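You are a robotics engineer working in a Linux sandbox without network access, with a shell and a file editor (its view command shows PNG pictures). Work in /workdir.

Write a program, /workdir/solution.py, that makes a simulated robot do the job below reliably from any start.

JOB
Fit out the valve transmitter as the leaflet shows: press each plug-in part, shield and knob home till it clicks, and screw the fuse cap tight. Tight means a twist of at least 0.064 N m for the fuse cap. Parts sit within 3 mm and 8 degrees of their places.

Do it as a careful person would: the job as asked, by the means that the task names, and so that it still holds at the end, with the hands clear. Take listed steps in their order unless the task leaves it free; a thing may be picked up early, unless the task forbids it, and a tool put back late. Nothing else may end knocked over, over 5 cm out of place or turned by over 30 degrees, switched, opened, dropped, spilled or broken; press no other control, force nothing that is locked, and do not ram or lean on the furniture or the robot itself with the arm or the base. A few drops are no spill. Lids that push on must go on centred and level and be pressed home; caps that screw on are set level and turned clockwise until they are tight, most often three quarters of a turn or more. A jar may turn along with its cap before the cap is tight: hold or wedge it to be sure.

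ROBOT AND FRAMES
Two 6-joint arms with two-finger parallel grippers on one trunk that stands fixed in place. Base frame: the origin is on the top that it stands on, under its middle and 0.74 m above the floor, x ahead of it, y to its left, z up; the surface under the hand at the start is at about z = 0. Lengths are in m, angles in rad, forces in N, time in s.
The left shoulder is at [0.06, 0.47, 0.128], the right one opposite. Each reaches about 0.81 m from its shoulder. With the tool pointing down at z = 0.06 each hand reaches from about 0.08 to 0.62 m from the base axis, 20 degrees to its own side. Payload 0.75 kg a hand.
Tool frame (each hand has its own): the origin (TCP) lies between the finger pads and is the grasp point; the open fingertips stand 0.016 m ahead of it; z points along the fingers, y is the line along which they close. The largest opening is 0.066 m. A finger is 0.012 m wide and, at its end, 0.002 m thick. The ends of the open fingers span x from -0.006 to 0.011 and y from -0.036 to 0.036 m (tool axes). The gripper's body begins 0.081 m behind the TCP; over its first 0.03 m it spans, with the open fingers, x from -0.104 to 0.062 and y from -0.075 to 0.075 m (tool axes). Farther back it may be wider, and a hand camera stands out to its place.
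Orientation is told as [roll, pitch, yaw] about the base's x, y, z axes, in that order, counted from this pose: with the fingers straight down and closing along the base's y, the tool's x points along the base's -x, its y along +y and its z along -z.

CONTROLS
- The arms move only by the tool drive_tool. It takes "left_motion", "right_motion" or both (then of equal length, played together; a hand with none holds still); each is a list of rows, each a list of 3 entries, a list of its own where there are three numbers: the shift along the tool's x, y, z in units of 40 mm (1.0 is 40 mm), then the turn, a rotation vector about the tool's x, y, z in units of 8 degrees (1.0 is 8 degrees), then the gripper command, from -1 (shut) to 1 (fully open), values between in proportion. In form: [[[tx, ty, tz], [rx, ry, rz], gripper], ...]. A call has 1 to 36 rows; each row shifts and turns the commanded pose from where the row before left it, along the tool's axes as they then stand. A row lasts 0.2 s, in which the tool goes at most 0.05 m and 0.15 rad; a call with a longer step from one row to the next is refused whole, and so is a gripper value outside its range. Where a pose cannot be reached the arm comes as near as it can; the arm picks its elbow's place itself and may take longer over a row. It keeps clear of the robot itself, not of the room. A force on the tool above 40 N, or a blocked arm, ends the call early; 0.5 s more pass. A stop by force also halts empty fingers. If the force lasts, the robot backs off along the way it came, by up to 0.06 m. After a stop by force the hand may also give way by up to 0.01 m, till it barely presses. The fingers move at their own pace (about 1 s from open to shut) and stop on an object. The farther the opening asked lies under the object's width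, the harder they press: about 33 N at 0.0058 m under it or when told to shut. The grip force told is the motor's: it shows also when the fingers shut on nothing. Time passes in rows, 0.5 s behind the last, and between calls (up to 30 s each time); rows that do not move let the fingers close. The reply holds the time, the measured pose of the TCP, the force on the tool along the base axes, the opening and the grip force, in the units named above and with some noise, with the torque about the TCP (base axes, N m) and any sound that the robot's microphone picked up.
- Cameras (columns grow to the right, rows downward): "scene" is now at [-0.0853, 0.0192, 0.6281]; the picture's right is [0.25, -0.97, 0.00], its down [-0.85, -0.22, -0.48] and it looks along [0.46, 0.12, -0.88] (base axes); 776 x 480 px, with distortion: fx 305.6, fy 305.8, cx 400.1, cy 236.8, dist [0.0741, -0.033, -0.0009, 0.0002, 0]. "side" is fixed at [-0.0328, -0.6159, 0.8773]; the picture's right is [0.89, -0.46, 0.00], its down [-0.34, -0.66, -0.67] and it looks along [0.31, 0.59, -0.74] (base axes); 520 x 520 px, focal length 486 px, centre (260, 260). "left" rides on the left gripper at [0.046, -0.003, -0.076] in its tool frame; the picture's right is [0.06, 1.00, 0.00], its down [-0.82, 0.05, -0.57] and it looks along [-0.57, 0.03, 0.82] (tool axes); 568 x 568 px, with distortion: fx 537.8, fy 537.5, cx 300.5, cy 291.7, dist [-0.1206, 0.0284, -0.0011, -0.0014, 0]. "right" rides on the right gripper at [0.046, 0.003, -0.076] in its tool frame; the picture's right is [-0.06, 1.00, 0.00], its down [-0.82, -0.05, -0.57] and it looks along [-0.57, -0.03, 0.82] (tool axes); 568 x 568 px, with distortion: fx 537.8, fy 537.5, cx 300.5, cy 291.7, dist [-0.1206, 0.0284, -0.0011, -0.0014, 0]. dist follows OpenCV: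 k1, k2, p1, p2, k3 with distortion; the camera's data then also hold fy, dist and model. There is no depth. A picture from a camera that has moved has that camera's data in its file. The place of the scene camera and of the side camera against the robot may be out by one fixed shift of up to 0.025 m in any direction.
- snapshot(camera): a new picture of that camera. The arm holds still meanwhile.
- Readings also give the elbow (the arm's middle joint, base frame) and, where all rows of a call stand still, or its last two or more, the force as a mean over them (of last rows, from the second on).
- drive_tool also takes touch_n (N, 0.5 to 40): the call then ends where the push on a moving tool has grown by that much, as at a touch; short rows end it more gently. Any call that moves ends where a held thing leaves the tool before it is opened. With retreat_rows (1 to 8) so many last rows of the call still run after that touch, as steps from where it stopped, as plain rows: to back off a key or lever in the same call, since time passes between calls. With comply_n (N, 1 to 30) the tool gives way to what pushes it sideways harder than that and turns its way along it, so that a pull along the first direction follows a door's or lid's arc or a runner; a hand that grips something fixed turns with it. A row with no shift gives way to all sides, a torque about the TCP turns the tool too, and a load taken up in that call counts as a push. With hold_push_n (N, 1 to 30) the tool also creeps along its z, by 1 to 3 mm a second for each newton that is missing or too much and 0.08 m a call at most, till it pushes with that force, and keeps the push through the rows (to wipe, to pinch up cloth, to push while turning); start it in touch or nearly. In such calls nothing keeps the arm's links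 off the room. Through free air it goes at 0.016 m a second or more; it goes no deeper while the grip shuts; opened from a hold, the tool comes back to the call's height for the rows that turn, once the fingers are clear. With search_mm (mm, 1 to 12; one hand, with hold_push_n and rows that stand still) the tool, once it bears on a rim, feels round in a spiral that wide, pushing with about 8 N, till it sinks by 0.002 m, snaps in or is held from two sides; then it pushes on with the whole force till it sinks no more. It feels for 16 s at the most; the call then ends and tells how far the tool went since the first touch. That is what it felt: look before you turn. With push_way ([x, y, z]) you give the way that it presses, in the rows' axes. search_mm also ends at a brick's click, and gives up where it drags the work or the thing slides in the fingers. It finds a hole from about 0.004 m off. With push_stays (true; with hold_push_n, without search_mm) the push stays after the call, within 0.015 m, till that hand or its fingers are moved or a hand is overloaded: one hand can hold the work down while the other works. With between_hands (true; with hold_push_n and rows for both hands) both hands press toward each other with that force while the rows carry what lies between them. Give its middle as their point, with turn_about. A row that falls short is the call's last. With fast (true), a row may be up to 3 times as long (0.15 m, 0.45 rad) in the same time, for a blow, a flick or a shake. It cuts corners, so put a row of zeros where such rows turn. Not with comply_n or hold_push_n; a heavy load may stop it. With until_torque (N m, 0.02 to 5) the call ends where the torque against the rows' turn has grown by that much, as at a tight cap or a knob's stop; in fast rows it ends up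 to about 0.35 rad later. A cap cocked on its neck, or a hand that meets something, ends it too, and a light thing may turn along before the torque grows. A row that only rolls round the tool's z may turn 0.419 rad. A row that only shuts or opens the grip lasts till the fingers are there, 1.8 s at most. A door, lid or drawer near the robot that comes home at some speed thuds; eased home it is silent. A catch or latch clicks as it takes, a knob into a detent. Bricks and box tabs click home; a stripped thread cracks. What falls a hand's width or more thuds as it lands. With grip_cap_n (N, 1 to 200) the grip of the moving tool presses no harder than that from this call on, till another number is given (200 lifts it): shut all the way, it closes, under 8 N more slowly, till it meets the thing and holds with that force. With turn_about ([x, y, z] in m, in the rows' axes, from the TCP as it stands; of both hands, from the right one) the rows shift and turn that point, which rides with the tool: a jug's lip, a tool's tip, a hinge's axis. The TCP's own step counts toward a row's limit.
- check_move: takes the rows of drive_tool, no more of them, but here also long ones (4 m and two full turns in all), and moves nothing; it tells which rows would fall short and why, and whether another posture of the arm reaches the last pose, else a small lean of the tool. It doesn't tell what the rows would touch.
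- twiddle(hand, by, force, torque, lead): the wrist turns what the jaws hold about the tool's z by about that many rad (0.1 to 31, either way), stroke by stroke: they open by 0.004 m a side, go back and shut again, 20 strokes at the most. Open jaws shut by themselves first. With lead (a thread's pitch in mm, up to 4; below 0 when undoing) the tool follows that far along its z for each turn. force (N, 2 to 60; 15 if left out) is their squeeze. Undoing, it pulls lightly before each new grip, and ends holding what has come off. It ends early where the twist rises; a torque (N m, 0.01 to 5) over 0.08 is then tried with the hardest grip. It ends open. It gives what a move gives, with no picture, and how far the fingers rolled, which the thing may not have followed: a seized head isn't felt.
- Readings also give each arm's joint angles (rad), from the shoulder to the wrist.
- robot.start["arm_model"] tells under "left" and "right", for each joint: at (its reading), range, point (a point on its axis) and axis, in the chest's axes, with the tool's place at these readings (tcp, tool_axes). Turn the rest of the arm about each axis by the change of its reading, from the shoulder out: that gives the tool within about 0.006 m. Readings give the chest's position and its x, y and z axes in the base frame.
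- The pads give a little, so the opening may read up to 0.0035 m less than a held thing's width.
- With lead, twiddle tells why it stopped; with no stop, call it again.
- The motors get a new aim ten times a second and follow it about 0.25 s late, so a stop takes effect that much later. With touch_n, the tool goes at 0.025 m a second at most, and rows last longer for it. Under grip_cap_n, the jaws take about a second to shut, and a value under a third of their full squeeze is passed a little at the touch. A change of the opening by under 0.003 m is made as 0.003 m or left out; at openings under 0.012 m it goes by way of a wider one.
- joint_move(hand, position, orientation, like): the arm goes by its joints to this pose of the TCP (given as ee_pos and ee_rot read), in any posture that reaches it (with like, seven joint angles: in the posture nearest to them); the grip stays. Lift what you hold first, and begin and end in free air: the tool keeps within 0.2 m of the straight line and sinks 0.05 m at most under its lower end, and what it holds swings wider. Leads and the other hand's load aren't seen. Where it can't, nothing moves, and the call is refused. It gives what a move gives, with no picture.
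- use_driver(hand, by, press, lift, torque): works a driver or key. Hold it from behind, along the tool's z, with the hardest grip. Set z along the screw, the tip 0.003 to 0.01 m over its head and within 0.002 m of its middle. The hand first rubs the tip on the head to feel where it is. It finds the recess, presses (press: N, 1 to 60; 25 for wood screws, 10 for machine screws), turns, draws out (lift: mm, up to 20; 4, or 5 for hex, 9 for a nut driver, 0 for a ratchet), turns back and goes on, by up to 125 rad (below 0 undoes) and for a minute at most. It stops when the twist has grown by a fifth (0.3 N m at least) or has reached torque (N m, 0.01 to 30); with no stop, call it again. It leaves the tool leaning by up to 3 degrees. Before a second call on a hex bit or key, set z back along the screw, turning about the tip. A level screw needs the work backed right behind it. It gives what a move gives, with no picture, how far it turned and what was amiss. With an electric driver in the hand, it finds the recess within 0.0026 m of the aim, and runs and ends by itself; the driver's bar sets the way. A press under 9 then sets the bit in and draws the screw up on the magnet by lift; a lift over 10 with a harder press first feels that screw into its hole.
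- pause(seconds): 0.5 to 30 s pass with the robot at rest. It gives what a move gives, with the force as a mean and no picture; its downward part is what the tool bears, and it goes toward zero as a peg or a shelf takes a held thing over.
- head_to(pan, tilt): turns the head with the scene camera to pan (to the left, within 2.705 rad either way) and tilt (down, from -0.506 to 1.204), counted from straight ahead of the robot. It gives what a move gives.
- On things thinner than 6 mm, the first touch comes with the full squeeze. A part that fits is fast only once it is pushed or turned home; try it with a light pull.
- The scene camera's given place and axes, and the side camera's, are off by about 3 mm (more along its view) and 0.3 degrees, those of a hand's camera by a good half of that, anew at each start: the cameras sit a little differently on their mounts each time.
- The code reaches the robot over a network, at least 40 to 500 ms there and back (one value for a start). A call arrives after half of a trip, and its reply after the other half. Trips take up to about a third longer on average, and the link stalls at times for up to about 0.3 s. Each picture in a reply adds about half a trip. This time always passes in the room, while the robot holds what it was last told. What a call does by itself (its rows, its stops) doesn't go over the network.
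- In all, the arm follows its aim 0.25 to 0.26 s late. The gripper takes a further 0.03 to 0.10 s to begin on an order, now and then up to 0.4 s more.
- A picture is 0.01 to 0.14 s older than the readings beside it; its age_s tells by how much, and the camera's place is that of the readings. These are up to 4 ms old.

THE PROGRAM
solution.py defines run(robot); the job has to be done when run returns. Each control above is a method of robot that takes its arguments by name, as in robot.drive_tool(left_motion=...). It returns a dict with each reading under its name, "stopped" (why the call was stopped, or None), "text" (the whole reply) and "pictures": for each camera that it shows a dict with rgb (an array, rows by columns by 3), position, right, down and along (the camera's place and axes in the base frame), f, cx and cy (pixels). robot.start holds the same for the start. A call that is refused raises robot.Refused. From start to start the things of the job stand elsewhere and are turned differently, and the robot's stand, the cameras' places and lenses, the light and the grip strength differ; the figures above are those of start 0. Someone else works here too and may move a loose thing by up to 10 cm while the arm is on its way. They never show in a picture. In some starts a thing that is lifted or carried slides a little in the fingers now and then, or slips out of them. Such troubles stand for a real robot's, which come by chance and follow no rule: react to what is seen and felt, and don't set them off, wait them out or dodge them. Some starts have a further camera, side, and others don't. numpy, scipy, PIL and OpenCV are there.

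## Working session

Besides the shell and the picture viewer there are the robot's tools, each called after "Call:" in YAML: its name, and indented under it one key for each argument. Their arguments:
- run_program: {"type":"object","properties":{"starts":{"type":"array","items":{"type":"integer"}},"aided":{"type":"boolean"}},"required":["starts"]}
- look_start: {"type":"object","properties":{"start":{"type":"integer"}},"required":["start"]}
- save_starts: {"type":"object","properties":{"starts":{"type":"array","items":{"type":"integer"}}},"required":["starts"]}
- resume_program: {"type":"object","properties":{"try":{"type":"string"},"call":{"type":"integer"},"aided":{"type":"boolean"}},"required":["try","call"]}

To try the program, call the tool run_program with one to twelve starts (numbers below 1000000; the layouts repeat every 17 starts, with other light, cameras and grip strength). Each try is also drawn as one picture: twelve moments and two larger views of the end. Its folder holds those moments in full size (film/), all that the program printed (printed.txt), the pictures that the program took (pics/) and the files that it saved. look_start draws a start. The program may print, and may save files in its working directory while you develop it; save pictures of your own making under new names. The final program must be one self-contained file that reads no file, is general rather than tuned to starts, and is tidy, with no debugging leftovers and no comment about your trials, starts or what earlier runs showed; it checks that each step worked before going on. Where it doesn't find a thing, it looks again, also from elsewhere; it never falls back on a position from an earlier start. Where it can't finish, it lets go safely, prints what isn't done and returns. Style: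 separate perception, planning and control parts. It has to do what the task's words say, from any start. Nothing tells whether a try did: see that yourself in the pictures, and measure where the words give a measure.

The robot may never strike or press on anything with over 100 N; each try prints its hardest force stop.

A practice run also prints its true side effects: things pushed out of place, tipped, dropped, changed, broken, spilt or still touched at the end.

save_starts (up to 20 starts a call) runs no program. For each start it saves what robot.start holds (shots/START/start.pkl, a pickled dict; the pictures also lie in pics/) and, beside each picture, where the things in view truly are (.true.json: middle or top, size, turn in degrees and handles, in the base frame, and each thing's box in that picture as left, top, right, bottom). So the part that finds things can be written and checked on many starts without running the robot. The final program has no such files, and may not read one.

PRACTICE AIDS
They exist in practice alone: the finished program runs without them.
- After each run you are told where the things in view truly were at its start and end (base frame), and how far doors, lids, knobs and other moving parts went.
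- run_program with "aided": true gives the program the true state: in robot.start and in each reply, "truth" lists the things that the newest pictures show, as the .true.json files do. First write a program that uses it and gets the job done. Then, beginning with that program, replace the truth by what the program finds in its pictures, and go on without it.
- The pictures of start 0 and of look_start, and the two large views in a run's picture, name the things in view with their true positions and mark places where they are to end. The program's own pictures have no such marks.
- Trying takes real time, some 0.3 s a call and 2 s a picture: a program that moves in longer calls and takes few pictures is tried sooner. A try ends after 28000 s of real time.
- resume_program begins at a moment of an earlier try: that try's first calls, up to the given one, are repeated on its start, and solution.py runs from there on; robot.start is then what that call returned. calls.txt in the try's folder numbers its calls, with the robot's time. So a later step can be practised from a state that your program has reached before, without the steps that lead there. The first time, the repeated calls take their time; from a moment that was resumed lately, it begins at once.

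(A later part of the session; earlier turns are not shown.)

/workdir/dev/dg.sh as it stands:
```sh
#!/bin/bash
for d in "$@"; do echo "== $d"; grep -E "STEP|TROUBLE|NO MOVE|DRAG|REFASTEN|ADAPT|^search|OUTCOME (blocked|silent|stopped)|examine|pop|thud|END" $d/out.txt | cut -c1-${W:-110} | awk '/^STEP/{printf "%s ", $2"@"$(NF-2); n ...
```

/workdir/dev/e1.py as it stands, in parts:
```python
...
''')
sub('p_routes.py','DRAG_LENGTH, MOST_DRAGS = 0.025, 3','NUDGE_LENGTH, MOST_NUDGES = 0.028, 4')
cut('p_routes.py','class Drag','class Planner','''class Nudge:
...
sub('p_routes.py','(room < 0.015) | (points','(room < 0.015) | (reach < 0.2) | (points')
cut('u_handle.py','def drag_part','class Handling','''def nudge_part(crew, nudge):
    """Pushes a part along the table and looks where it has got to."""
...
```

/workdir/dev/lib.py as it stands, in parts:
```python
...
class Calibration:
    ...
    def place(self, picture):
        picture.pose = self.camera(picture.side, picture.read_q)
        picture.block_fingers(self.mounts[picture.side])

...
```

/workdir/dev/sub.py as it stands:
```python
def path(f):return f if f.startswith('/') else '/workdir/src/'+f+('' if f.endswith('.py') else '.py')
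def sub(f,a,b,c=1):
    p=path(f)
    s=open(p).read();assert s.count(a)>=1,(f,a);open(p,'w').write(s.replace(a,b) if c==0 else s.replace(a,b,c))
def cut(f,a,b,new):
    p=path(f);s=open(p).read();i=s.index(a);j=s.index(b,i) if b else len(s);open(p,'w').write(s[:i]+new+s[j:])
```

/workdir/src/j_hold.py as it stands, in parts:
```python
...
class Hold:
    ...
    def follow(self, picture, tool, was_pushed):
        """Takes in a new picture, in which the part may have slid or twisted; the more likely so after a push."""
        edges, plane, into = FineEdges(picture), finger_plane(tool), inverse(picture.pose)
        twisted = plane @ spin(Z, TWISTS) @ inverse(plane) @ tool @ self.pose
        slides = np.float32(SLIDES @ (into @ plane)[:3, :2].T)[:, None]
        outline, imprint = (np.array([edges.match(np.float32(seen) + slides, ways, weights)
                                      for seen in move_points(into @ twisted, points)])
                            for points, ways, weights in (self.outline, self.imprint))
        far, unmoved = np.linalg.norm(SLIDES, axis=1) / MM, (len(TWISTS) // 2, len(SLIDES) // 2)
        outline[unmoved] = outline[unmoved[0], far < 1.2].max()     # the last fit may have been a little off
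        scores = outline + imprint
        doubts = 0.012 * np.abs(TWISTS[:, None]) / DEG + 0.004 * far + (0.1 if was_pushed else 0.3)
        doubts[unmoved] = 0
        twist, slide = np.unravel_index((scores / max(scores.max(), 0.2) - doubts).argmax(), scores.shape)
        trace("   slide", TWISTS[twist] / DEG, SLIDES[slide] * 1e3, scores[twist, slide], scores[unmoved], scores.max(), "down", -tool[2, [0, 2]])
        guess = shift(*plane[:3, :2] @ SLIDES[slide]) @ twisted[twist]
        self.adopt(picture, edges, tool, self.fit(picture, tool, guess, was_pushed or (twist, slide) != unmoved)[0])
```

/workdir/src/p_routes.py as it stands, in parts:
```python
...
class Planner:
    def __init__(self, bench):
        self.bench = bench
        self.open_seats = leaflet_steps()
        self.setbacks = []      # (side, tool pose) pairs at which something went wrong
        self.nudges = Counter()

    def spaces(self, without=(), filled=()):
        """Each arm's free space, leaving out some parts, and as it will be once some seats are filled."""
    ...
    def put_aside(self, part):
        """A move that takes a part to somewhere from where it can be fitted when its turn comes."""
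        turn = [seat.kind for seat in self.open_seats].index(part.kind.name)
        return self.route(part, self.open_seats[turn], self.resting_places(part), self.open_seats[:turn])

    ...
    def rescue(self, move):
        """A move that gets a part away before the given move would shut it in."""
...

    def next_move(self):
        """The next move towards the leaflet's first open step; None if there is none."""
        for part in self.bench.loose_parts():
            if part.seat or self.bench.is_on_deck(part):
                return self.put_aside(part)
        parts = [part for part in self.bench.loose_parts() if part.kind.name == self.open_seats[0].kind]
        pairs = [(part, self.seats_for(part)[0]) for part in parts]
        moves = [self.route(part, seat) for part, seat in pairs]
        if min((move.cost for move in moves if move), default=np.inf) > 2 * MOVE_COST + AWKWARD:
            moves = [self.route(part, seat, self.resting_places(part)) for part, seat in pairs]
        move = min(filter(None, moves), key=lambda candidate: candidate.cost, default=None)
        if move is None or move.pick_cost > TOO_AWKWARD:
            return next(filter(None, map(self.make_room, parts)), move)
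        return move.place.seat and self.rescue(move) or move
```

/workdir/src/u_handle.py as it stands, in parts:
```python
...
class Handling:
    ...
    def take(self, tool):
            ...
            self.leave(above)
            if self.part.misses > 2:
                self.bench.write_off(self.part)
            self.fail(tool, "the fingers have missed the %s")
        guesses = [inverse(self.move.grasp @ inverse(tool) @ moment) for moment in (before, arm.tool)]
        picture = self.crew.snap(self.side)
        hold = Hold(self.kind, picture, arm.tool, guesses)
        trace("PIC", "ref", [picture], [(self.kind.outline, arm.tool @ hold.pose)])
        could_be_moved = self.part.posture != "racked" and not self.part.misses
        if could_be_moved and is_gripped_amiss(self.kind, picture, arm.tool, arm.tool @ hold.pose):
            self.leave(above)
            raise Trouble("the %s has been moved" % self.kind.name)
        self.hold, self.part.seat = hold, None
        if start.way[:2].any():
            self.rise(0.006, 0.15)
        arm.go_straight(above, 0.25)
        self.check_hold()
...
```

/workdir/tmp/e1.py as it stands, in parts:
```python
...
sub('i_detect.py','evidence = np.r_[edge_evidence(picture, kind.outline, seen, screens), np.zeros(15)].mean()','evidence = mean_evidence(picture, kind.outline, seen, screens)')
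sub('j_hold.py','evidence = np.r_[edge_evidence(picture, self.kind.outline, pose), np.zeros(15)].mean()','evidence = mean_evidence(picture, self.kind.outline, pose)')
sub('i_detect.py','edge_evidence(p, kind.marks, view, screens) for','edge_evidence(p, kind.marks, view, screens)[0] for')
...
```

```bash
cd /workdir; export OMP_NUM_THREADS=1 OPENBLAS_NUM_THREADS=1; sed -n 1,158p src/e_parts.py | cut -c1-170; grep -n "def right_way_round" -A22 src/i_detect.py; cat dev/job.py
```

```text
# ======================================================================
# The parts, in mm: the origin at the middle of the foot, z up the part
# ======================================================================

def turned_outline(profile, circles, cores):
    """A round part from its profile of (radius, height) pairs, its circular edges and its opaque lengths."""
    outline = Outline()
    for lower, upper in zip(profile, profile[1:]):
        if upper[1] - lower[1] > 1.8:
            outline.flank(0, 0, lower, upper, int(np.hypot(*np.subtract(upper, lower)) / 2.2) + 1)
    for radius, height in circles:
        outline.circle(0, 0, height, radius, int(2.4 * radius) + 4)
    for radius, bottom, top in cores:
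        outline.tube(0, 0, bottom, top, 0, radius)
    return outline


def valve_outline(profile, circles, cores, plate):
    radius, bottom, top = plate
    outline = turned_outline(profile, circles, cores + [plate])
    outline.flank(0, 0, (radius, bottom + 2), (radius, top - 2), int((top - bottom) / 4))
    return outline


def can_outline(half_x, half_y, height, seam=None):
    outline = Outline()
    outline.block((-half_x, -half_y, 0), (half_x, half_y, height), 1.5, 1.8)
    if seam:
        outline.rectangle(0, 0, seam, half_x, half_y, 3)
    return outline


def marks_on(body, pins=(), pin_length=0, rings=()):
    """Details that show at one end of a part only: pins at (x, y) places, and rings of (radius, height)."""
    outline = Outline(0.25 * bool(rings))
    outline.tubes, outline.boxes = body.tubes, body.boxes
    for x, y in pins:
        outline.line((x, y, -0.8), (x, y, -pin_length), 4)
    for radius, height in rings:
        outline.circle(0, 0, height, radius, 20)
    return outline


def pin_ring(radius):
    return [(radius * np.cos(angle), radius * np.sin(angle)) for angle in np.arange(16) * np.pi / 8]


@dataclass
class Kind:
    """What a kind of part looks like and where it can be held."""
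    name: str
    half: tuple         # half its size along x and y
    height: float
    pins: float
    is_round: bool
    lies: bool          # how it is usually found
    outline: Outline
    colours: list       # (from height, to height, colour)
    marks: Outline = None

    @property
    def bulk(self):
        return self.height * self.half[X] * self.half[Y]


# Colours as the logarithm of red to green, blue to green and brightness, against the table's; then the leeway of each.
ORANGE = (0.51, -0.41, -0.43), (0.14, 0.17, 0.4)
BROWN = (0.19, 0.02, -0.9), (0.1, 0.1, 0.35)
GLASS = (-0.09, 0.17, -0.42), (0.05, 0.06, 0.25)
SILVER = (-0.07, 0.18, 0.1), (0.05, 0.06, 0.7)
BLACK = (-0.06, 0.15, -1.0), (0.08, 0.09, 0.4)
GREEN = (-0.74, -0.32, -0.5), (0.35, 0.2, 0.35)
STEEL = (-0.06, 0.17, 0.1), (0.06, 0.08, 0.7)
MAROON = (0.76, 0.14, -0.42), (0.3, 0.1, 0.45)
CREAM = (-0.02, 0.02, 0.41), (0.05, 0.07, 0.35)
CRYSTAL_COLOURS = {"red": ((0.87, 0.12, -0.43), (0.35, 0.1, 0.45)), "yellow": ((0.1, -0.95, 0), (0.08, 0.45, 0.45)),
                   "blue": ((-0.41, 0.8, -0.3), (0.25, 0.3, 0.45))}


def describe_kinds():
    coil = turned_outline([(15, 1.6), (15, 21), (15.7, 21), (15.7, 55), (15, 55), (15, 58.4)],
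                          [(13.4, 0), (15, 1.6), (15, 58.4), (13.4, 60)], [(13.4, 0, 60), (15, 1.6, 58.4)])
    output = valve_outline([(16.4, 1.5), (16.4, 21.2), (15.7, 21.2), (18, 27.5), (18, 74), (12.9, 82.8), (6.3, 85.2),
                            (4.4, 85.2), (4.4, 95)], [(14.9, 0), (16.4, 1.5), (16.4, 21.2), (3.9, 95.2), (15.5, 31.6),
                                                      (15.5, 68.7)],
                           [(14.9, 0, 2), (16.4, 1.5, 21.2), (3.9, 85, 95.2)], (11.1, 31.6, 68.7))
    small = valve_outline([(10.5, 1.2), (10.5, 37.5), (5.4, 44.4), (2.1, 47.7)], [(9.3, 0), (9.1, 8.2), (9.1, 33.3)],
                          [(9.3, 0, 3)], (6.7, 8.2, 33.3))
    shield = turned_outline([(15.5, 0), (15.5, 59.5)], [(15.5, 0), (15.5, 59.5)], [(15.5, 0, 59.5)])
    cooler = turned_outline([(13, 1), (13, 18.2)], [(13, 0), (13, 1.8), (13, 16.4), (13, 18.2)], [(13, 0, 18.2)])
    fuse = turned_outline([(5, 1), (5, 37)], [(4.3, 38), (5, 28.4), (5, 9.6), (5, 1)], [(5, 1, 37), (4.3, 0, 38)])
    cap = turned_outline([(12.3, 0), (12.3, 20), (13.1, 20), (13.1, 31)], [(12.3, 0), (13.1, 31)],
                         [(12.3, 0, 20), (13.1, 20, 31)])
    knob = turned_outline([(15.8, 0), (15.8, 2.3), (11.8, 2.3), (11.8, 21)], [(15.8, 0), (15.8, 2.3), (11.8, 21)],
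                          [(15.8, 0, 2.3), (11.8, 0, 21)])
    relay, crystal = can_outline(14, 14, 37, 7), can_outline(4.5, 9.5, 24)
    crystal_pins = marks_on(crystal, [(0, side * y) for side in (-1, 1) for y in (5.5, 6.7)], 4)
    kinds = [
        Kind("coil", (15.8, 15.8), 60, 7, True, True, coil, [(4, 56, ORANGE)], marks_on(coil, pin_ring(9), 7)),
        Kind("output valve", (18, 18), 95.2, 9, True, True, output, [(4, 18, BROWN), (35, 65, GLASS)]),
        Kind("cooler", (13, 13), 18.2, 0, True, False, cooler, [(16, 18, SILVER)], marks_on(cooler, rings=[(6, 0)])),
        Kind("small valve", (10.5, 10.5), 47.7, 6.5, True, True, small, [(12, 30, GLASS)],
             marks_on(small, pin_ring(6), 6.5)),
        Kind("shield", (15.5, 15.5), 59.5, 0, True, True, shield, [(5, 55, BLACK)],
             marks_on(shield, rings=[(5.6, 59.5), (13.6, 0)])),
        Kind("relay", (14, 14), 37, 7, False, True, relay, [(1.5, 5.5, BLACK), (10, 34, GREEN)]),
        Kind("fuse", (5, 5), 38, 0, True, False, fuse, [(30, 37, STEEL)]),
        Kind("fuse cap", (13.1, 13.1), 31, 0, True, False, cap, [(20, 31, MAROON)]),
        Kind("knob", (15.8, 15.8), 21, 0, True, False, knob, [(18, 21, CREAM)])]
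    kinds += [Kind(name + " crystal", (4.5, 9.5), 24, 4, False, True, crystal, [(4, 20, colour)], crystal_pins)
              for name, colour in CRYSTAL_COLOURS.items()]
    return {kind.name: kind for kind in kinds}


KINDS = describe_kinds()
PART_COUNTS = {name: 1 for name in KINDS} | {"output valve": 2, "cooler": 2, "small valve": 3, "shield": 3, "knob": 2}


def resting_pose(kind, posture):
    """A part's pose on a table, with the middle of its footprint at the origin."""
    if posture == "standing":
        return np.eye(4)
    if posture == "upside down":
        return shift(z=kind.height * MM) @ spin(X, np.pi)
    if posture == "lying":
        return shift(-kind.height / 2 * MM, 0, kind.half[X] * MM) @ spin(Y, np.pi / 2)
    return shift(-kind.height / 2 * MM, 0, kind.half[Y] * MM) @ spin(Y, np.pi / 2) @ spin(Z, np.pi / 2)


def postures_of(kind):
    """The ways in which a part can rest on the table, the usual one first."""
    postures = ["lying", "standing"] if kind.lies else ["standing", "lying"]
    if not kind.name.endswith("valve") and kind.name != "fuse":
        postures.append("upside down")
    return postures + ["on edge"] * (kind.half[X] != kind.half[Y])


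# Round parts that are thinner in places: radius, from height, to height.
STEPPED = {"output valve": [(18, -9, 84), (4.5, 84, 95.2)], "knob": [(11.8, 0, 21), (15.8, 0, 2.3)]}


def part_solids(kind, pose):
    if not kind.is_round:
        return [Solid.box(pose, *[(-half * MM, half * MM) for half in kind.half], (-kind.pins * MM, kind.height * MM))]
    posts = STEPPED.get(kind.name, [(kind.half[X], -kind.pins, kind.height)])
    return [Solid.post(pose, *np.array(post) * MM) for post in posts]


def part_balls(kind, pose):
    """Balls that cover a part."""
    radius = (kind.half[X] if kind.is_round else np.hypot(*kind.half) * 0.9) * MM
    ends = np.array([(0, 0, -kind.pins * MM + 0.6 * radius), (0, 0, kind.height * MM - 0.6 * radius)])
    return ball_row(*move_points(pose, ends), int(kind.height * MM / radius) + 2, radius)


@dataclass(eq=False)
305:def right_way_round(part, pictures, screens):
306-    """Of a part and the same part turned end for end, the one that matches better, and by how much."""
307-    given = appraise(Part(part.kind, part.pose, part.posture), pictures, screens)
308-    turned = max((appraise(other, pictures, screens) for other in turned_round(part)), key=lambda other: other.score)
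309-    lead = way_round_merit(given, pictures, screens) - way_round_merit(turned, pictures, screens)
310-    trace("   way round", part.kind.name, lead, given.score, turned.score)
311-    return given if lead > 0 else turned, lead
312-
313-
314-def plausibility(part):
315-    return part.score - 0.1 * (part.posture != postures_of(part.kind)[0])
316-
317-
318-def find_parts(view, pictures, bench, any_posture):
319-    """Looks for the parts that are lacking on the bench, the biggest first."""
320-    found, known, lacking, screens = [], bench.parts, bench.lacking(), bench.screens()
321-    is_open = bench.is_open(view.points(0.005)) & view.clear_of(known)
322-    for kind in sorted((KINDS[name] for name in lacking), key=lambda k: -k.bulk):
323-        postures = postures_of(kind) if any_posture else postures_of(kind)[:1]
324-        count = lacking[kind.name] + (6 if kind.bulk < 1500 else 2)
325-        candidates = [appraise(candidate, pictures, screens) for posture in postures
326-                      for candidate in view.candidates(kind, posture, resting_pose(kind, posture), is_open, count)]
327-        chosen = []
import sys,pickle,os,traceback;sys.path.insert(0,'/workdir/dev')
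_N=[0,0,None];_T=[None];_run=run;_t0=_time.process_time()
class _Rec:
    def __init__(s,robot):s.r=robot;s.Refused=robot.Refused;s.start=robot.start
    def __getattr__(s,n):
        f=getattr(s.r,n)
        def g(**kw):
            _N[0]+=1;r=f(**kw);_N[2]=r.get('time',_N[2]);_T[0]=r.get('truth',_T[0]);return r
        return g
_trace=trace
def _pack(p):return dict(jpg=cv2.imencode('.png',p.rgb)[1] if False else None,n=p.n,pose=p.pose,side=p.side,read_q=p.read_q,opening=p.opening,table=p.table,lens=p.lens,dist=p.distortion)
_init=Picture.__init__
def _pinit(s,*a,**k):_init(s,*a,**k);s.n=_N[0]
Picture.__init__=_pinit
def trace(*a):
    if a[0]=='PIC':
        for p in a[2]:
            im=(255*(p.rgb/255)**0.7).astype('u1');im[p.blocked]=im[p.blocked]//2+np.array([0,0,60],'u1')
            for (o,W),col in zip(a[3],((0,255,0),(255,0,255),(255,255,0))):
                if o is not None:
                    for u in edge_samples(p,o,W)[1]:cv2.circle(im,tuple(np.round(u*16).astype(int)),14,col,-1,cv2.LINE_AA,4)
            cv2.imwrite('o%04d_%s.jpg'%(p.n,a[1]),im[...,::-1])
            if a[1] in('ref','held','pre') and _T[0]:
                t=_truth(KINDS[_N[1]],a[3][0][1])
                if t:_trace('   TRUE',a[1],'#%d'%p.n,t[0]*1e3,t[1:],np.degrees(np.arccos(a[3][0][1][2,2])))
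            pickle.dump((_pack(p),a[1],[W for _,W in a[3]],_N[1],_T[0]),open('pics.pkl','ab'))
    elif a[0]=='NO MOVE':
        _trace(*a);_N.append(0)
        if len(_N)>4 and _J:raise Trouble('dev abort')
    elif a[0]=='HEARD':
        if a[1]:_trace('   HEARD',*a[1])
    elif a[0]=='MOVE':
        m=a[1];g=m.grasp;_N[1]=m.part.kind.name
        _trace('MOVE #%d t=%s'%(_N[0],_N[2]),m.part.kind.name,m.part.posture,m.part.middle*1e3,m.side,'tau',int(round(np.degrees(np.arctan2(g[2,0],-g[2,2])))),g[:3,3]*1e3,'->',m.place.posture,m.end.pose[:3,3]*1e3,'cost',m.cost,m.start.opening*1e3,m.end.opening*1e3,'cpu %.0f'%(_time.process_time()-_t0))
    elif a[0]=='STEP':
        j=a[1];b=j.bench;c=b.calibration;O=j.planner.open_seats;n=19-len(O);_N[1]=O[0].kind;_trace('STEP',n,O[0].kind,'#%d'%_N[0],'clicks',j.crew.unexplained_clicks())
        pickle.dump(dict(call=_N[0],n=n,mounts=c.given_mounts,first=c.first_chassis,numbers=c.numbers,leaflet=b.leaflet,table=b.table_colours,parts=[(p.kind.name,p.pose,p.posture,p.score,p.certainty) for p in b.parts],arms={s:(r.lags,r.lag_doubt,r.aim,r.grip) for s,r in j.crew.arms.items()}),open('state%d.pkl'%n,'wb'))
    else:
        _trace(*a)
        if 0 and _J and _T[0] and a[0].strip() in('sink','press','hover','OUTCOME','let go') and 'crystal' in _N[1]:
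            _J[0].crew.robot.snapshot(camera='scene');T=_T[0];T=T['things'] if isinstance(T,dict) else T
            _trace('      truth',[(t['centre'],t.get('tilt'),t['yaw']) for t in T if t['name']==_N[1]])
_J=[]
def restore(j,robot,path):
    d=pickle.load(open('/workdir/runs/'+path,'rb'));b=j.bench;_N[0]=d['call'];_J.append(j)
    b.calibration=Calibration(d['mounts'],d['first']);b.calibration.adopt(d['numbers']);b.leaflet=d['leaflet'];b.table_colours=d['table'];b.surveyed=True
    b.parts=[Part(KINDS[p[0]],*p[1:]) for p in d['parts']]
    for p in b.parts:
        p.score=1
        if p.kind.name=='fuse' and p.posture!='fitted':p.certainty=0
    O=j.planner.open_seats;j.all=list(O)
    for p in b.parts:
        if p.posture=='fitted':
            p.seat=min((s for s in O if s.kind==p.kind.name),key=lambda s:np.linalg.norm((s.pose(b.chassis)-p.pose)[:3,3]));O.remove(p.seat);j.crew.arms['left'].clicks+=p.seat.clicks
    for s,r in j.crew.arms.items():
        r.lags,r.lag_doubt,r.aim,r.grip=d['arms'][s];r.offsets=b.calibration.offsets[s];r.kinematics=b.calibration.kinematics[s];j.crew.snap(s)
def run(robot):
    robot=_Rec(robot);R=open('/workdir/dev/resume.txt').read().split() if os.path.exists('/workdir/dev/resume.txt') else []
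    if R:
        Job.survey=lambda j:restore(j,robot,R[0])
        if len(R)>1:
            global MOST_MOVES;MOST_MOVES=4;fo=Job.fit_one
            def fit_one(j,name):
                try:return fo(j,name)
                except Trouble as t:
                    _trace('GIVE UP',t);p=Part(KINDS[name],np.eye(4),'fitted',seat=j.planner.open_seats[0]);j.bench.parts=[q for q in j.bench.parts if not(q.seat and q.posture!='fitted')];j.bench.last_seen.clear();return p
            Job.fit_one=fit_one;Crew.search=lambda *a,**k:None
            sv=Job.survey
            def survey(j):sv(j);j.planner.open_seats[:]=[j.all[int(i)] for i in R[1:]]
            Job.survey=survey
    try:_run(robot)
    except Exception:_trace(traceback.format_exc());print('CRASH',traceback.format_exc()[-300:])
    _trace('END #%d'%_N[0],_N[2],'rss',__import__('resource').getrusage(0).ru_maxrss//1024,'cpu %.0f'%(_time.process_time()-_t0))

_NAMES={'coil':'tank coil','cooler':'anode cooler','fuse':'cartridge fuse','relay':'antenna relay','shield':'valve shield'}
def _truth(kind,pose):
    T=_T[0]
    if not T:return None
    T=T['things'] if isinstance(T,dict) else T
    c=(pose@(0,0,(kind.height-kind.pins)/2*MM,1))[:3];n=_NAMES.get(kind.name,kind.name)
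    L=[t for t in T if n in t['name'] and np.linalg.norm(t['centre']-c)<0.04]
    if not L:return None
    t=min(L,key=lambda t:np.linalg.norm(t['centre']-c));return np.array(t['centre'])-c,t.get('tilt'),t['yaw']
```

```bash
cd /workdir; export OMP_NUM_THREADS=1 OPENBLAS_NUM_THREADS=1; grep -h -B1 "   examine" runs/04[12]_start*/out.txt | grep "way round" | awk '{k=$3; if($3=="small"||$3=="output"||$4=="crystal"){k=$3$4; l=$5} else l=$4; if(l<0)l=-l; n[k]++; if(l<0.05)m[k]++} END{for(k in n)print k,n[k],m[k]+0}'
cat > tmp/e.py <<'E'
import sys;sys.path.insert(0,'dev')
from sub import *
sub('j_hold.py','(0.1 if was_pushed else 0.3)','(0.1 if was_pushed else 0.38)')
sub('p_routes.py','''        self.nudges = Counter()
''','''        self.nudges = Counter()
        self.brought_out = []   # parts that were moved so that their ends could be seen
''')
sub('p_routes.py','''        return move.place.seat and self.rescue(move) or move
''','''        return move.place.seat and (self.bring_out(move.part) or self.rescue(move)) or move
''')
sub('p_routes.py','''    def next_move(self):''','''    def bring_out(self, part):
        """A move that lays a part in the open, if its foot cannot be told from its top where it lies now."""
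        if part.posture != "lying" or part.kind.marks is None or part.certainty > 0.1 or part in self.brought_out:
            return None
        self.brought_out.append(part)
        return self.put_aside(part)

    def next_move(self):''')
sub('u_handle.py','could_be_moved = self.part.posture != "racked" and not self.part.misses','could_be_moved = self.part.posture != "racked" and not self.part.misses')
E
python tmp/e.py; python dev/build.py dev/job.py
```

```text
cooler 4 1
bluecrystal 6 0
relay 13 2
yellowcrystal 6 0
outputvalve 1 0
smallvalve 15 3
shield 57 2
redcrystal 4 0
coil 6 1
```

Call:
run_program:
  starts: [119,121,125,129,130,131,132,133]
  aided: true

```text
start 119: the program ran to its end; ended at 6 s after 5 calls; force stops 0; side effects: none; picture: runs/043_start119/film.png
truly, at the start (base frame, m): anode cooler middle [0.233, 0.463, 0.009], turned -68.0 degrees; anode cooler middle [0.364, 0.475, 0.009], turned 40.0 degrees; cartridge fuse middle [0.209, -0.063, 0.019], turned -1.0 degrees; output valve middle [0.466, 0.317, 0.021], turned 21.0 degrees; output valve middle [0.225, 0.368, 0.018], turned -106.0 degrees; tank coil middle [0.481, 0.246, 0.015], turned 177.0 degrees; antenna relay middle [0.312, 0.423, 0.014], turned 89.0 degrees; small valve middle [0.565, -0.373, 0.01], turned 108.0 degrees; valve shield middle [0.484, -0.22, 0.016], turned 55.0 degrees; small valve middle [0.488, -0.096, 0.01], turned 81.0 degrees; valve shield middle [0.129, -0.13, 0.016], turned 157.0 degrees; small valve middle [0.129, -0.25, 0.01], turned 45.0 degrees; valve shield middle [0.395, -0.261, 0.016], turned -80.0 degrees; red crystal middle [0.336, -0.416, 0.005], turned -82.0 degrees; yellow crystal middle [0.194, -0.167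, 0.005], turned -97.0 degrees; blue crystal middle [0.432, -0.157, 0.005], turned 110.0 degrees
truly, at the end (base frame, m): anode cooler middle [0.233, 0.463, 0.009], turned -68.0 degrees; anode cooler middle [0.364, 0.475, 0.009], turned 40.0 degrees; cartridge fuse middle [0.209, -0.063, 0.019], turned -1.0 degrees; output valve middle [0.466, 0.317, 0.021], turned 21.0 degrees; output valve middle [0.225, 0.368, 0.018], turned -106.0 degrees; tank coil middle [0.481, 0.246, 0.015], turned 177.0 degrees; antenna relay middle [0.312, 0.423, 0.014], turned 89.0 degrees; small valve middle [0.565, -0.373, 0.01], turned 108.0 degrees; valve shield middle [0.484, -0.22, 0.016], turned 55.0 degrees; small valve middle [0.488, -0.096, 0.01], turned 81.0 degrees; valve shield middle [0.129, -0.13, 0.016], turned 157.0 degrees; small valve middle [0.129, -0.25, 0.01], turned 45.0 degrees; valve shield middle [0.395, -0.261, 0.016], turned -80.0 degrees; red crystal middle [0.336, -0.416, 0.005], turned -82.0 degrees; yellow crystal middle [0.194, -0.167, 0.005], turned -97.0 degrees; blue crystal middle [0.432, -0.157, 0.005], turned 110.0 degrees
CRASH , line 1719, in is_free
    line = joint_line(a, b)
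  File "solution.py", line 1699, in joint_line
    return np.linspace(start, end, int(joint_distance(start, end) / step) + 2)
                                   ~~~^^^^^^^^^^^^^^^^^^^^^^^^^^^^^^^^^^^
ValueError: cannot convert float NaN to integer

start 121: the program ran to its end; ended at 2539 s after 1195 calls; force stops 1, the hardest at 40 N; side effects: none; picture: runs/043_start121/film.png
truly, at the start (base frame, m): anode cooler middle [0.154, 0.082, 0.009], turned -42.0 degrees; anode cooler middle [0.102, 0.158, 0.009], turned -122.0 degrees; cartridge fuse middle [0.207, -0.072, 0.019], turned 34.0 degrees; output valve middle [0.512, 0.434, 0.018], turned -178.0 degrees; output valve middle [0.562, 0.27, 0.018], turned -4.0 degrees; tank coil middle [0.457, 0.177, 0.015], turned -170.0 degrees; antenna relay middle [0.225, 0.43, 0.014], turned -59.0 degrees; small valve middle [0.164, 0.003, 0.01], turned 92.0 degrees; valve shield middle [0.126, -0.31, 0.016], turned 107.0 degrees; small valve middle [0.539, -0.31, 0.01], turned 138.0 degrees; valve shield middle [0.479, -0.185, 0.016], turned 173.0 degrees; small valve middle [0.183, -0.119, 0.01], turned 87.0 degrees; valve shield middle [0.406, -0.298, 0.016], turned -160.0 degrees; red crystal middle [0.481, -0.268, 0.005], turned 84.0 degrees; yellow crystal middle [0.453, -0.353, 0.005], turned 81.0 degrees; blue crystal middle [0.495, -0.143, 0.005], turned 55.0 degrees
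truly, at the end (base frame, m): anode cooler middle [0.404, 0.008, 0.153], turned 33.0 degrees; anode cooler middle [0.404, -0.058, 0.153], turned -18.0 degrees; cartridge fuse middle [0.336, 0.114, 0.069], turned 94.0 degrees; output valve middle [0.404, -0.058, 0.102], turned 27.0 degrees; output valve middle [0.404, 0.008, 0.102], turned 109.0 degrees; tank coil middle [0.404, -0.124, 0.084], turned -31.0 degrees; antenna relay middle [0.336, 0.062, 0.072], turned -180.0 degrees; small valve middle [0.342, -0.108, 0.077], turned -79.0 degrees; valve shield middle [0.342, 0.008, 0.08], turned 174.0 degrees; small valve middle [0.342, 0.008, 0.077], turned -139.0 degrees; valve shield middle [0.342, -0.05, 0.08], turned -149.0 degrees; small valve middle [0.342, -0.05, 0.077], turned -138.0 degrees; valve shield middle [0.342, -0.108, 0.08], turned -117.0 degrees; red crystal middle [0.286, 0.108, 0.064], turned 90.0 degrees; yellow crystal middle [0.286, 0.058, 0.064], turned -90.0 degrees; blue crystal middle [0.286, 0.008, 0.064], turned -90.0 degrees

start 125: the program ran to its end; ended at 2103 s after 1053 calls; force stops 0; side effects: none; picture: runs/043_start125/film.png
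truly, at the start (base frame, m): anode cooler middle [0.235, 0.51, 0.009], turned 73.0 degrees; anode cooler middle [0.434, 0.262, 0.009], turned -61.0 degrees; cartridge fuse middle [0.347, -0.266, 0.019], turned -136.0 degrees; output valve middle [0.094, 0.241, 0.018], turned -76.0 degrees; output valve middle [0.119, 0.058, 0.018], turned 85.0 degrees; tank coil middle [0.234, 0.419, 0.015], turned 153.0 degrees; antenna relay middle [0.418, 0.502, 0.014], turned 69.0 degrees; small valve middle [0.445, -0.183, 0.01], turned 1.0 degrees; valve shield middle [0.075, -0.228, 0.016], turned 66.0 degrees; small valve middle [0.414, -0.416, 0.01], turned -92.0 degrees; valve shield middle [0.45, -0.011, 0.016], turned 114.0 degrees; small valve middle [0.35, -0.331, 0.01], turned -143.0 degrees; valve shield middle [0.105, -0.328, 0.016], turned 106.0 degrees; red crystal middle [0.294, -0.377, 0.005], turned -141.0 degrees; yellow crystal middle [0.174, -0.184, 0.005], turned -27.0 degrees; blue crystal middle [0.172, -0.377, 0.005], turned 167.0 degrees
truly, at the end (base frame, m): anode cooler middle [0.354, -0.008, 0.153], turned 138.0 degrees; anode cooler middle [0.354, 0.058, 0.153], turned -63.0 degrees; cartridge fuse middle [0.286, 0.164, 0.069], turned 179.0 degrees; output valve middle [0.354, 0.058, 0.102], turned 57.0 degrees; output valve middle [0.354, -0.008, 0.102], turned 27.0 degrees; tank coil middle [0.354, -0.074, 0.084], turned 179.0 degrees; antenna relay middle [0.286, 0.112, 0.072], turned 180.0 degrees; small valve middle [0.292, -0.058, 0.077], turned -72.0 degrees; valve shield middle [0.292, 0.058, 0.08], turned 118.0 degrees; small valve middle [0.292, 0.0, 0.077], turned -123.0 degrees; valve shield middle [0.292, 0.0, 0.08], turned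 -90.0 degrees; small valve middle [0.292, 0.058, 0.077], turned -123.0 degrees; valve shield middle [0.292, -0.058, 0.08], turned -107.0 degrees; red crystal middle [0.236, 0.158, 0.064], turned -90.0 degrees; yellow crystal middle [0.236, 0.108, 0.064], turned -90.0 degrees; blue crystal middle [0.236, 0.058, 0.064], turned -89.0 degrees

start 129: the program ran to its end; ended at 2639 s after 1020 calls; force stops 0; side effects: none; picture: runs/043_start129/film.png
truly, at the start (base frame, m): anode cooler middle [0.133, -0.024, 0.009], turned 167.0 degrees; anode cooler middle [0.152, 0.366, 0.009], turned -40.0 degrees; cartridge fuse middle [0.215, -0.114, 0.019], turned -46.0 degrees; output valve middle [0.516, 0.473, 0.018], turned 106.0 degrees; output valve middle [0.145, 0.192, 0.018], turned -78.0 degrees; tank coil middle [0.35, 0.496, 0.015], turned 91.0 degrees; antenna relay middle [0.468, 0.289, 0.014], turned -103.0 degrees; small valve middle [0.613, -0.218, 0.01], turned -22.0 degrees; valve shield middle [0.499, -0.195, 0.016], turned -140.0 degrees; small valve middle [0.493, -0.287, 0.01], turned -18.0 degrees; valve shield middle [0.163, -0.347, 0.016], turned -136.0 degrees; small valve middle [0.479, -0.027, 0.01], turned 151.0 degrees; valve shield middle [0.213, -0.429, 0.016], turned -157.0 degrees; red crystal middle [0.212, -0.275, 0.005], turned 41.0 degrees; yellow crystal middle [0.468, -0.415, 0.005], turned -30.0 degrees; blue crystal middle [0.268, -0.488, 0.005], turned 73.0 degrees
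truly, at the end (base frame, m): anode cooler middle [0.404, -0.058, 0.153], turned 77.0 degrees; anode cooler middle [0.404, 0.008, 0.153], turned 98.0 degrees; cartridge fuse middle [0.336, 0.114, 0.069], turned -61.0 degrees; output valve middle [0.404, -0.058, 0.102], turned 116.0 degrees; output valve middle [0.404, 0.008, 0.102], turned 41.0 degrees; tank coil middle [0.404, -0.124, 0.084], turned 90.0 degrees; antenna relay middle [0.336, 0.062, 0.072], turned 180.0 degrees; small valve middle [0.342, -0.108, 0.077], turned -77.0 degrees; valve shield middle [0.342, 0.008, 0.08], turned -164.0 degrees; small valve middle [0.342, -0.05, 0.077], turned -138.0 degrees; valve shield middle [0.342, -0.05, 0.08], turned -116.0 degrees; small valve middle [0.342, 0.008, 0.077], turned -124.0 degrees; valve shield middle [0.342, -0.108, 0.08], turned -120.0 degrees; red crystal middle [0.286, 0.108, 0.064], turned -90.0 degrees; yellow crystal middle [0.286, 0.058, 0.064], turned -90.0 degrees; blue crystal middle [0.286, 0.008, 0.064], turned -90.0 degrees

start 130: the program ran to its end; ended at 2449 s after 1060 calls; force stops 1, the hardest at 40 N; side effects: none; picture: runs/043_start130/film.png
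truly, at the start (base frame, m): anode cooler middle [0.17, 0.154, 0.009], turned 105.0 degrees; anode cooler middle [0.48, 0.3, 0.009], turned -45.0 degrees; cartridge fuse middle [0.19, -0.349, 0.019], turned -101.0 degrees; output valve middle [0.186, 0.017, 0.018], turned 174.0 degrees; output valve middle [0.256, 0.416, 0.018], turned 19.0 degrees; tank coil middle [0.464, 0.211, 0.015], turned -97.0 degrees; antenna relay middle [0.499, 0.359, 0.014], turned 165.0 degrees; small valve middle [0.452, -0.273, 0.01], turned -83.0 degrees; valve shield middle [0.416, -0.332, 0.016], turned -142.0 degrees; small valve middle [0.184, -0.144, 0.01], turned -23.0 degrees; valve shield middle [0.461, -0.199, 0.016], turned -105.0 degrees; small valve middle [0.508, -0.369, 0.01], turned 0.0 degrees; valve shield middle [0.452, -0.442, 0.016], turned 83.0 degrees; red crystal middle [0.25, -0.415, 0.005], turned 97.0 degrees; yellow crystal middle [0.362, -0.399, 0.005], turned 1.0 degrees; blue crystal middle [0.314, -0.467, 0.005], turned 53.0 degrees
truly, at the end (base frame, m): anode cooler middle [0.404, -0.058, 0.153], turned 165.0 degrees; anode cooler middle [0.404, 0.008, 0.153], turned -150.0 degrees; cartridge fuse middle [0.336, 0.114, 0.069], turned 64.0 degrees; output valve middle [0.404, 0.008, 0.102], turned 26.0 degrees; output valve middle [0.404, -0.058, 0.102], turned 116.0 degrees; tank coil middle [0.404, -0.124, 0.084], turned 90.0 degrees; antenna relay middle [0.336, 0.062, 0.072], turned 180.0 degrees; small valve middle [0.342, -0.108, 0.077], turned -79.0 degrees; valve shield middle [0.342, 0.008, 0.08], turned -94.0 degrees; small valve middle [0.342, 0.008, 0.077], turned 162.0 degrees; valve shield middle [0.342, -0.05, 0.08], turned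 -106.0 degrees; small valve middle [0.342, -0.05, 0.077], turned -139.0 degrees; valve shield middle [0.342, -0.108, 0.08], turned -163.0 degrees; red crystal middle [0.286, 0.108, 0.064], turned 90.0 degrees; yellow crystal middle [0.286, 0.058, 0.064], turned -90.0 degrees; blue crystal middle [0.286, 0.008, 0.064], turned -90.0 degrees

start 131: the program ran to its end; ended at 2042 s after 949 calls; force stops 0; side effects: none; picture: runs/043_start131/film.png
truly, at the start (base frame, m): anode cooler middle [0.387, 0.492, 0.009], turned -42.0 degrees; anode cooler middle [0.201, 0.133, 0.009], turned -57.0 degrees; cartridge fuse middle [0.118, 0.023, 0.019], turned 7.0 degrees; output valve middle [0.297, 0.38, 0.018], turned 134.0 degrees; output valve middle [0.486, 0.323, 0.018], turned -45.0 degrees; tank coil middle [0.493, 0.216, 0.015], turned -95.0 degrees; antenna relay middle [0.495, 0.085, 0.014], turned 33.0 degrees; small valve middle [0.222, -0.488, 0.01], turned -81.0 degrees; valve shield middle [0.447, -0.366, 0.016], turned -143.0 degrees; small valve middle [0.48, -0.163, 0.01], turned -30.0 degrees; valve shield middle [0.535, -0.326, 0.016], turned 177.0 degrees; small valve middle [0.157, -0.301, 0.01], turned -164.0 degrees; valve shield middle [0.453, -0.227, 0.016], turned 0.0 degrees; red crystal middle [0.547, -0.432, 0.005], turned 136.0 degrees; yellow crystal middle [0.163, -0.242, 0.005], turned 176.0 degrees; blue crystal middle [0.504, -0.095, 0.005], turned -179.0 degrees
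truly, at the end (base frame, m): anode cooler middle [0.405, -0.058, 0.153], turned 169.0 degrees; anode cooler middle [0.404, 0.008, 0.153], turned -55.0 degrees; cartridge fuse middle [0.336, 0.114, 0.069], turned 54.0 degrees; output valve middle [0.404, -0.058, 0.102], turned 116.0 degrees; output valve middle [0.404, 0.008, 0.102], turned 64.0 degrees; tank coil middle [0.404, -0.124, 0.084], turned 81.0 degrees; antenna relay middle [0.336, 0.062, 0.072], turned 180.0 degrees; small valve middle [0.342, 0.008, 0.077], turned -139.0 degrees; valve shield middle [0.342, 0.008, 0.08], turned -167.0 degrees; small valve middle [0.342, -0.108, 0.077], turned -86.0 degrees; valve shield middle [0.342, -0.05, 0.08], turned -114.0 degrees; valve shield middle [0.342, -0.108, 0.08], turned -92.0 degrees; red crystal middle [0.286, 0.108, 0.064], turned -90.0 degrees; yellow crystal middle [0.286, 0.058, 0.064], turned -90.0 degrees; blue crystal middle [0.286, 0.008, 0.064], turned -89.0 degrees; fuse cap middle [0.336, 0.114, 0.081], turned 34.0 degrees

start 132: the program ran to its end; ended at 2585 s after 1160 calls; force stops 0; side effects: none; picture: runs/043_start132/film.png
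truly, at the start (base frame, m): anode cooler middle [0.268, 0.464, 0.009], turned -165.0 degrees; anode cooler middle [0.537, 0.412, 0.009], turned 129.0 degrees; cartridge fuse middle [0.193, -0.442, 0.019], turned -81.0 degrees; output valve middle [0.53, 0.279, 0.018], turned -167.0 degrees; output valve middle [0.217, 0.079, 0.018], turned -30.0 degrees; tank coil middle [0.333, 0.363, 0.015], turned -9.0 degrees; antenna relay middle [0.467, 0.283, 0.014], turned -64.0 degrees; small valve middle [0.185, -0.375, 0.01], turned 141.0 degrees; valve shield middle [0.574, -0.299, 0.016], turned 110.0 degrees; small valve middle [0.243, -0.348, 0.01], turned -27.0 degrees; valve shield middle [0.479, -0.258, 0.016], turned -177.0 degrees; small valve middle [0.424, -0.449, 0.01], turned -38.0 degrees; valve shield middle [0.197, -0.213, 0.016], turned 118.0 degrees; red crystal middle [0.506, -0.311, 0.005], turned -33.0 degrees; yellow crystal middle [0.256, -0.415, 0.005], turned -121.0 degrees; blue crystal middle [0.147, -0.029, 0.005], turned 6.0 degrees
truly, at the end (base frame, m): anode cooler middle [0.404, -0.058, 0.153], turned -42.0 degrees; anode cooler middle [0.404, 0.008, 0.153], turned 11.0 degrees; cartridge fuse middle [0.336, 0.114, 0.069], turned 144.0 degrees; output valve middle [0.404, -0.058, 0.102], turned 101.0 degrees; output valve middle [0.404, 0.008, 0.102], turned 131.0 degrees; tank coil middle [0.404, -0.124, 0.084], turned 144.0 degrees; antenna relay middle [0.336, 0.062, 0.072], turned 180.0 degrees; small valve middle [0.342, -0.05, 0.077], turned -139.0 degrees; valve shield middle [0.342, 0.008, 0.08], turned -152.0 degrees; small valve middle [0.342, -0.108, 0.077], turned -80.0 degrees; valve shield middle [0.342, -0.05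, 0.08], turned -120.0 degrees; small valve middle [0.342, 0.008, 0.077], turned -123.0 degrees; valve shield middle [0.342, -0.108, 0.08], turned 119.0 degrees; red crystal middle [0.286, 0.108, 0.064], turned -90.0 degrees; yellow crystal middle [0.286, 0.058, 0.064], turned -90.0 degrees; blue crystal middle [0.286, 0.008, 0.064], turned 90.0 degrees

start 133: the program ran to its end; ended at 4513 s after 1698 calls; force stops 0; side effects: none; picture: runs/043_start133/film.png
truly, at the start (base frame, m): anode cooler middle [0.431, 0.145, 0.009], turned -90.0 degrees; anode cooler middle [0.177, 0.433, 0.009], turned -83.0 degrees; cartridge fuse middle [0.379, -0.247, 0.019], turned -33.0 degrees; output valve middle [0.438, 0.372, 0.018], turned 3.0 degrees; output valve middle [0.294, 0.496, 0.018], turned -132.0 degrees; tank coil middle [0.509, 0.259, 0.015], turned -136.0 degrees; antenna relay middle [0.127, 0.203, 0.014], turned 170.0 degrees; small valve middle [0.449, 0.001, 0.01], turned -56.0 degrees; valve shield middle [0.391, -0.483, 0.016], turned -152.0 degrees; small valve middle [0.084, -0.07, 0.01], turned 27.0 degrees; valve shield middle [0.445, -0.078, 0.016], turned 85.0 degrees; small valve middle [0.495, -0.366, 0.01], turned -175.0 degrees; valve shield middle [0.411, -0.394, 0.016], turned 124.0 degrees; red crystal middle [0.237, -0.437, 0.005], turned -72.0 degrees; yellow crystal middle [0.309, -0.387, 0.005], turned 127.0 degrees; blue crystal middle [0.247, -0.39, 0.005], turned -106.0 degrees
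truly, at the end (base frame, m): anode cooler middle [0.354, -0.009, 0.153], turned -17.0 degrees; anode cooler middle [0.354, 0.058, 0.153], turned 7.0 degrees; cartridge fuse middle [0.286, 0.164, 0.069], turned -76.0 degrees; output valve middle [0.354, -0.008, 0.102], turned 27.0 degrees; output valve middle [0.354, 0.058, 0.102], turned 27.0 degrees; tank coil middle [0.354, -0.074, 0.084], turned 87.0 degrees; antenna relay middle [0.286, 0.112, 0.072], turned 179.0 degrees; valve shield middle [0.292, 0.058, 0.08], turned 62.0 degrees; small valve middle [0.292, 0.0, 0.077], turned -123.0 degrees; valve shield middle [0.292, 0.0, 0.08], turned -147.0 degrees; small valve middle [0.292, 0.058, 0.077], turned -108.0 degrees; valve shield middle [0.292, -0.058, 0.08], turned -133.0 degrees; red crystal middle [0.232, -0.262, 0.016], turned -37.0 degrees; yellow crystal middle [0.309, -0.387, 0.005], turned 127.0 degrees; blue crystal middle [0.247, -0.39, 0.005], turned -106.0 degrees; fuse cap middle [0.286, 0.164, 0.081], turned -164.0 degrees
Stopped: the red crystal could not be fitted.
Not done: red crystal, yellow crystal, blue crystal, knob, knob
```

```bash
cd /workdir; cat runs/043_start119/out.txt | tail -30; W=100 dev/dg.sh runs/043_start12* runs/043_start13[012] | sed 's/  */ /g'
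```

```text
travel left 2 None [-0.9  3.1 -2.  -0.3 -1.5  1.1]
Traceback (most recent call last):
  File "solution.py", line 3393, in run
    try:_run(robot)
        ~~~~^^^^^^^
  File "solution.py", line 3308, in run
    job.survey()
    ~~~~~~~~~~^^
  File "solution.py", line 3214, in survey
    self.crew.search(earlier=self.crew.calibrate())
                             ~~~~~~~~~~~~~~~~~~~^^
  File "solution.py", line 2627, in calibrate
    pictures += self.tour(side, views)
                ~~~~~~~~~^^^^^^^^^^^^^
  File "solution.py", line 2588, in tour
    self.travel(side, q)
    ~~~~~~~~~~~^^^^^^^^^
  File "solution.py", line 2557, in travel
    corners = PathFinder(space, start, goal, arm.opening, load).find()
  File "solution.py", line 1732, in find
    if self.is_free(start, goal):
       ~~~~~~~~~~~~^^^^^^^^^^^^^
  File "solution.py", line 1719, in is_free
    line = joint_line(a, b)
  File "solution.py", line 1699, in joint_line
    return np.linspace(start, end, int(joint_distance(start, end) / step) + 2)
                                   ~~~^^^^^^^^^^^^^^^^^^^^^^^^^^^^^^^^^^^
ValueError: cannot convert float NaN to integer

END #5 5.4 rss 226 cpu 6
== runs/043_start121
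search None 53 {} [('output valve', 'lying', 1.02), ('output valve', 'lying', 0.89), ('coil', 'lying
0@#119 OUTCOME silent [ 403.2 -125.7 57. ]
 examine coil 0.298 3
search [ 0.4 -0.1 0.1] 4 {'coil': 1} [('output valve', 'lying', 1.02), ('output valve', 'lying', 0.
 examine coil 0.873 4
 examine coil 1.088 2
1@#272 2@#302 3@#333 HEARD pop
4@#361 5@#385 6@#417 examine small valve 1.161 3
7@#474 8@#528 examine shield 1.155 2
 examine shield 1.208 2
 examine shield 1.253 2
 OUTCOME silent [341.3 6.3 50. ]
 OUTCOME silent [ 341.2 -109.7 50. ]
9@#625 OUTCOME silent [341.3 6.3 50. ]
10@#686 11@#745 examine relay 0.602 2
12@#782 13@#812 14@#957 15@#1008 16@#1060 17@#1133 18@#1160 END #1195 2539.1 rss 406 cpu 491
== runs/043_start125
search None 47 {} [('output valve', 'lying', 1.08), ('output valve', 'lying', 0.9), ('coil', 'lying'
0@#107 1@#137 2@#169 3@#225 HEARD pop
4@#252 5@#279 6@#309 7@#338 8@#369 examine shield 1.238 2
 examine shield 1.133 2
 examine shield 1.178 2
TROUBLE the shield has slipped out of the fingers
search [ 0.2 -0.1 0.1] 4 {} [('shield', 'lying', 1.0), ('shield', 'lying', 1.0), ('relay', 'lying',
 examine shield 1.279 2
9@#452 OUTCOME silent [293.8 1.3 50. ]
10@#512 11@#572 12@#628 13@#659 OUTCOME blocked [286.8 165.3 69.8]
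14@#812 examine red crystal 1.018 2
15@#872 16@#942 17@#993 18@#1022 END #1053 2103.3 rss 636 cpu 369
== runs/043_start129
 examine relay 0.918 2
search None 51 {} [('output valve', 'lying', 1.02), ('output valve', 'lying', 1.02), ('coil', 'lying
0@#120 examine coil 1.127 2
1@#152 2@#182 3@#260 HEARD pop
4@#286 5@#315 6@#346 7@#377 8@#431 examine shield 1.159 2
 examine shield 1.105 2
 examine shield 1.181 2
9@#478 10@#535 11@#592 ADAPT [ -1.1 -0.3 -2.9 -0.1 -110.9 1.2]
12@#624 13@#656 14@#799 examine red crystal 1.008 2
15@#854 examine yellow crystal 0.983 2
16@#909 17@#960 18@#991 END #1020 2638.4 rss 671 cpu 398
== runs/043_start130
search None 50 {} [('output valve', 'lying', 1.12), ('output valve', 'lying', 1.13), ('coil', 'lying
0@#116 1@#144 2@#174 3@#205 4@#232 5@#257 6@#285 examine small valve 1.276 3
7@#323 8@#374 examine shield 1.244 2
 examine shield 1.163 2
 examine shield 1.168 2
 OUTCOME silent [341.3 6.3 50. ]
9@#442 OUTCOME silent [341.3 6.3 50. ]
 OUTCOME blocked [341.1 -51.7 50. ]
 OUTCOME silent [341.1 -51.7 50. ]
TROUBLE there is no view of the shield
TROUBLE there is no view of the shield
 examine shield 0.792 2
10@#589 11@#628 12@#682 13@#710 14@#850 15@#900 16@#951 17@#1003 18@#1030 END #1060 2448.4 rss 619 cpu 382
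== runs/043_start131
search None 53 {} [('output valve', 'lying', 1.02), ('output valve', 'lying', 1.01), ('coil', 'lying
0@#116 1@#147 2@#178 3@#209 HEARD pop
4@#237 5@#261 6@#290 7@#318 8@#347 examine shield 1.228 2
 examine shield 1.283 2
 examine shield 1.26 2
9@#395 10@#431 11@#469 12@#522 13@#552 14@#700 examine red crystal 1.02 2
15@#756 16@#805 17@#880 OUTCOME blocked [287.6 -58.3 55.6]
 ADAPT [-0.7 -0.2 3. -1.8 -5.2 0.2]
18@#919 END #949 2042.3 rss 377 cpu 353
== runs/043_start132
 examine red crystal 0.962 2
search None 52 {} [('output valve', 'lying', 1.04), ('output valve', 'lying', 0.98), ('coil', 'lying
0@#119 TROUBLE the fingers do not get down to the coil
1@#163 2@#194 3@#227 4@#254 HEARD pop
 OUTCOME blocked [401.4 9.9 144.5]
 ADAPT [-1.4 0.2 0.3 0.1 90.8 -4.5]
5@#293 6@#327 7@#385 8@#438 examine shield 1.228 2
 examine shield 1.268 2
 examine shield 0.24 2
search [ 0.2 -0.2 0. ] 4 {} [('shield', 'lying', 1.0), ('shield', 'lying', 1.0), ('relay', 'lying',
 examine shield 1.245 2
 OUTCOME silent [339.4 9.8 50. ]
 OUTCOME silent [ 339.6 -106.2 50. ]
9@#552 OUTCOME silent [339.4 9.8 50. ]
 ADAPT [ -7.9 0.2 -5.2 -3.9 -163.5 -2.2]
 OUTCOME stopped short [ 339.6 -106.2 50. ]
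10@#645 11@#708 12@#741 13@#776 14@#925 15@#980 16@#1053 17@#1102 18@#1131 END #1160 2584.6 rss 620 cpu 416
```

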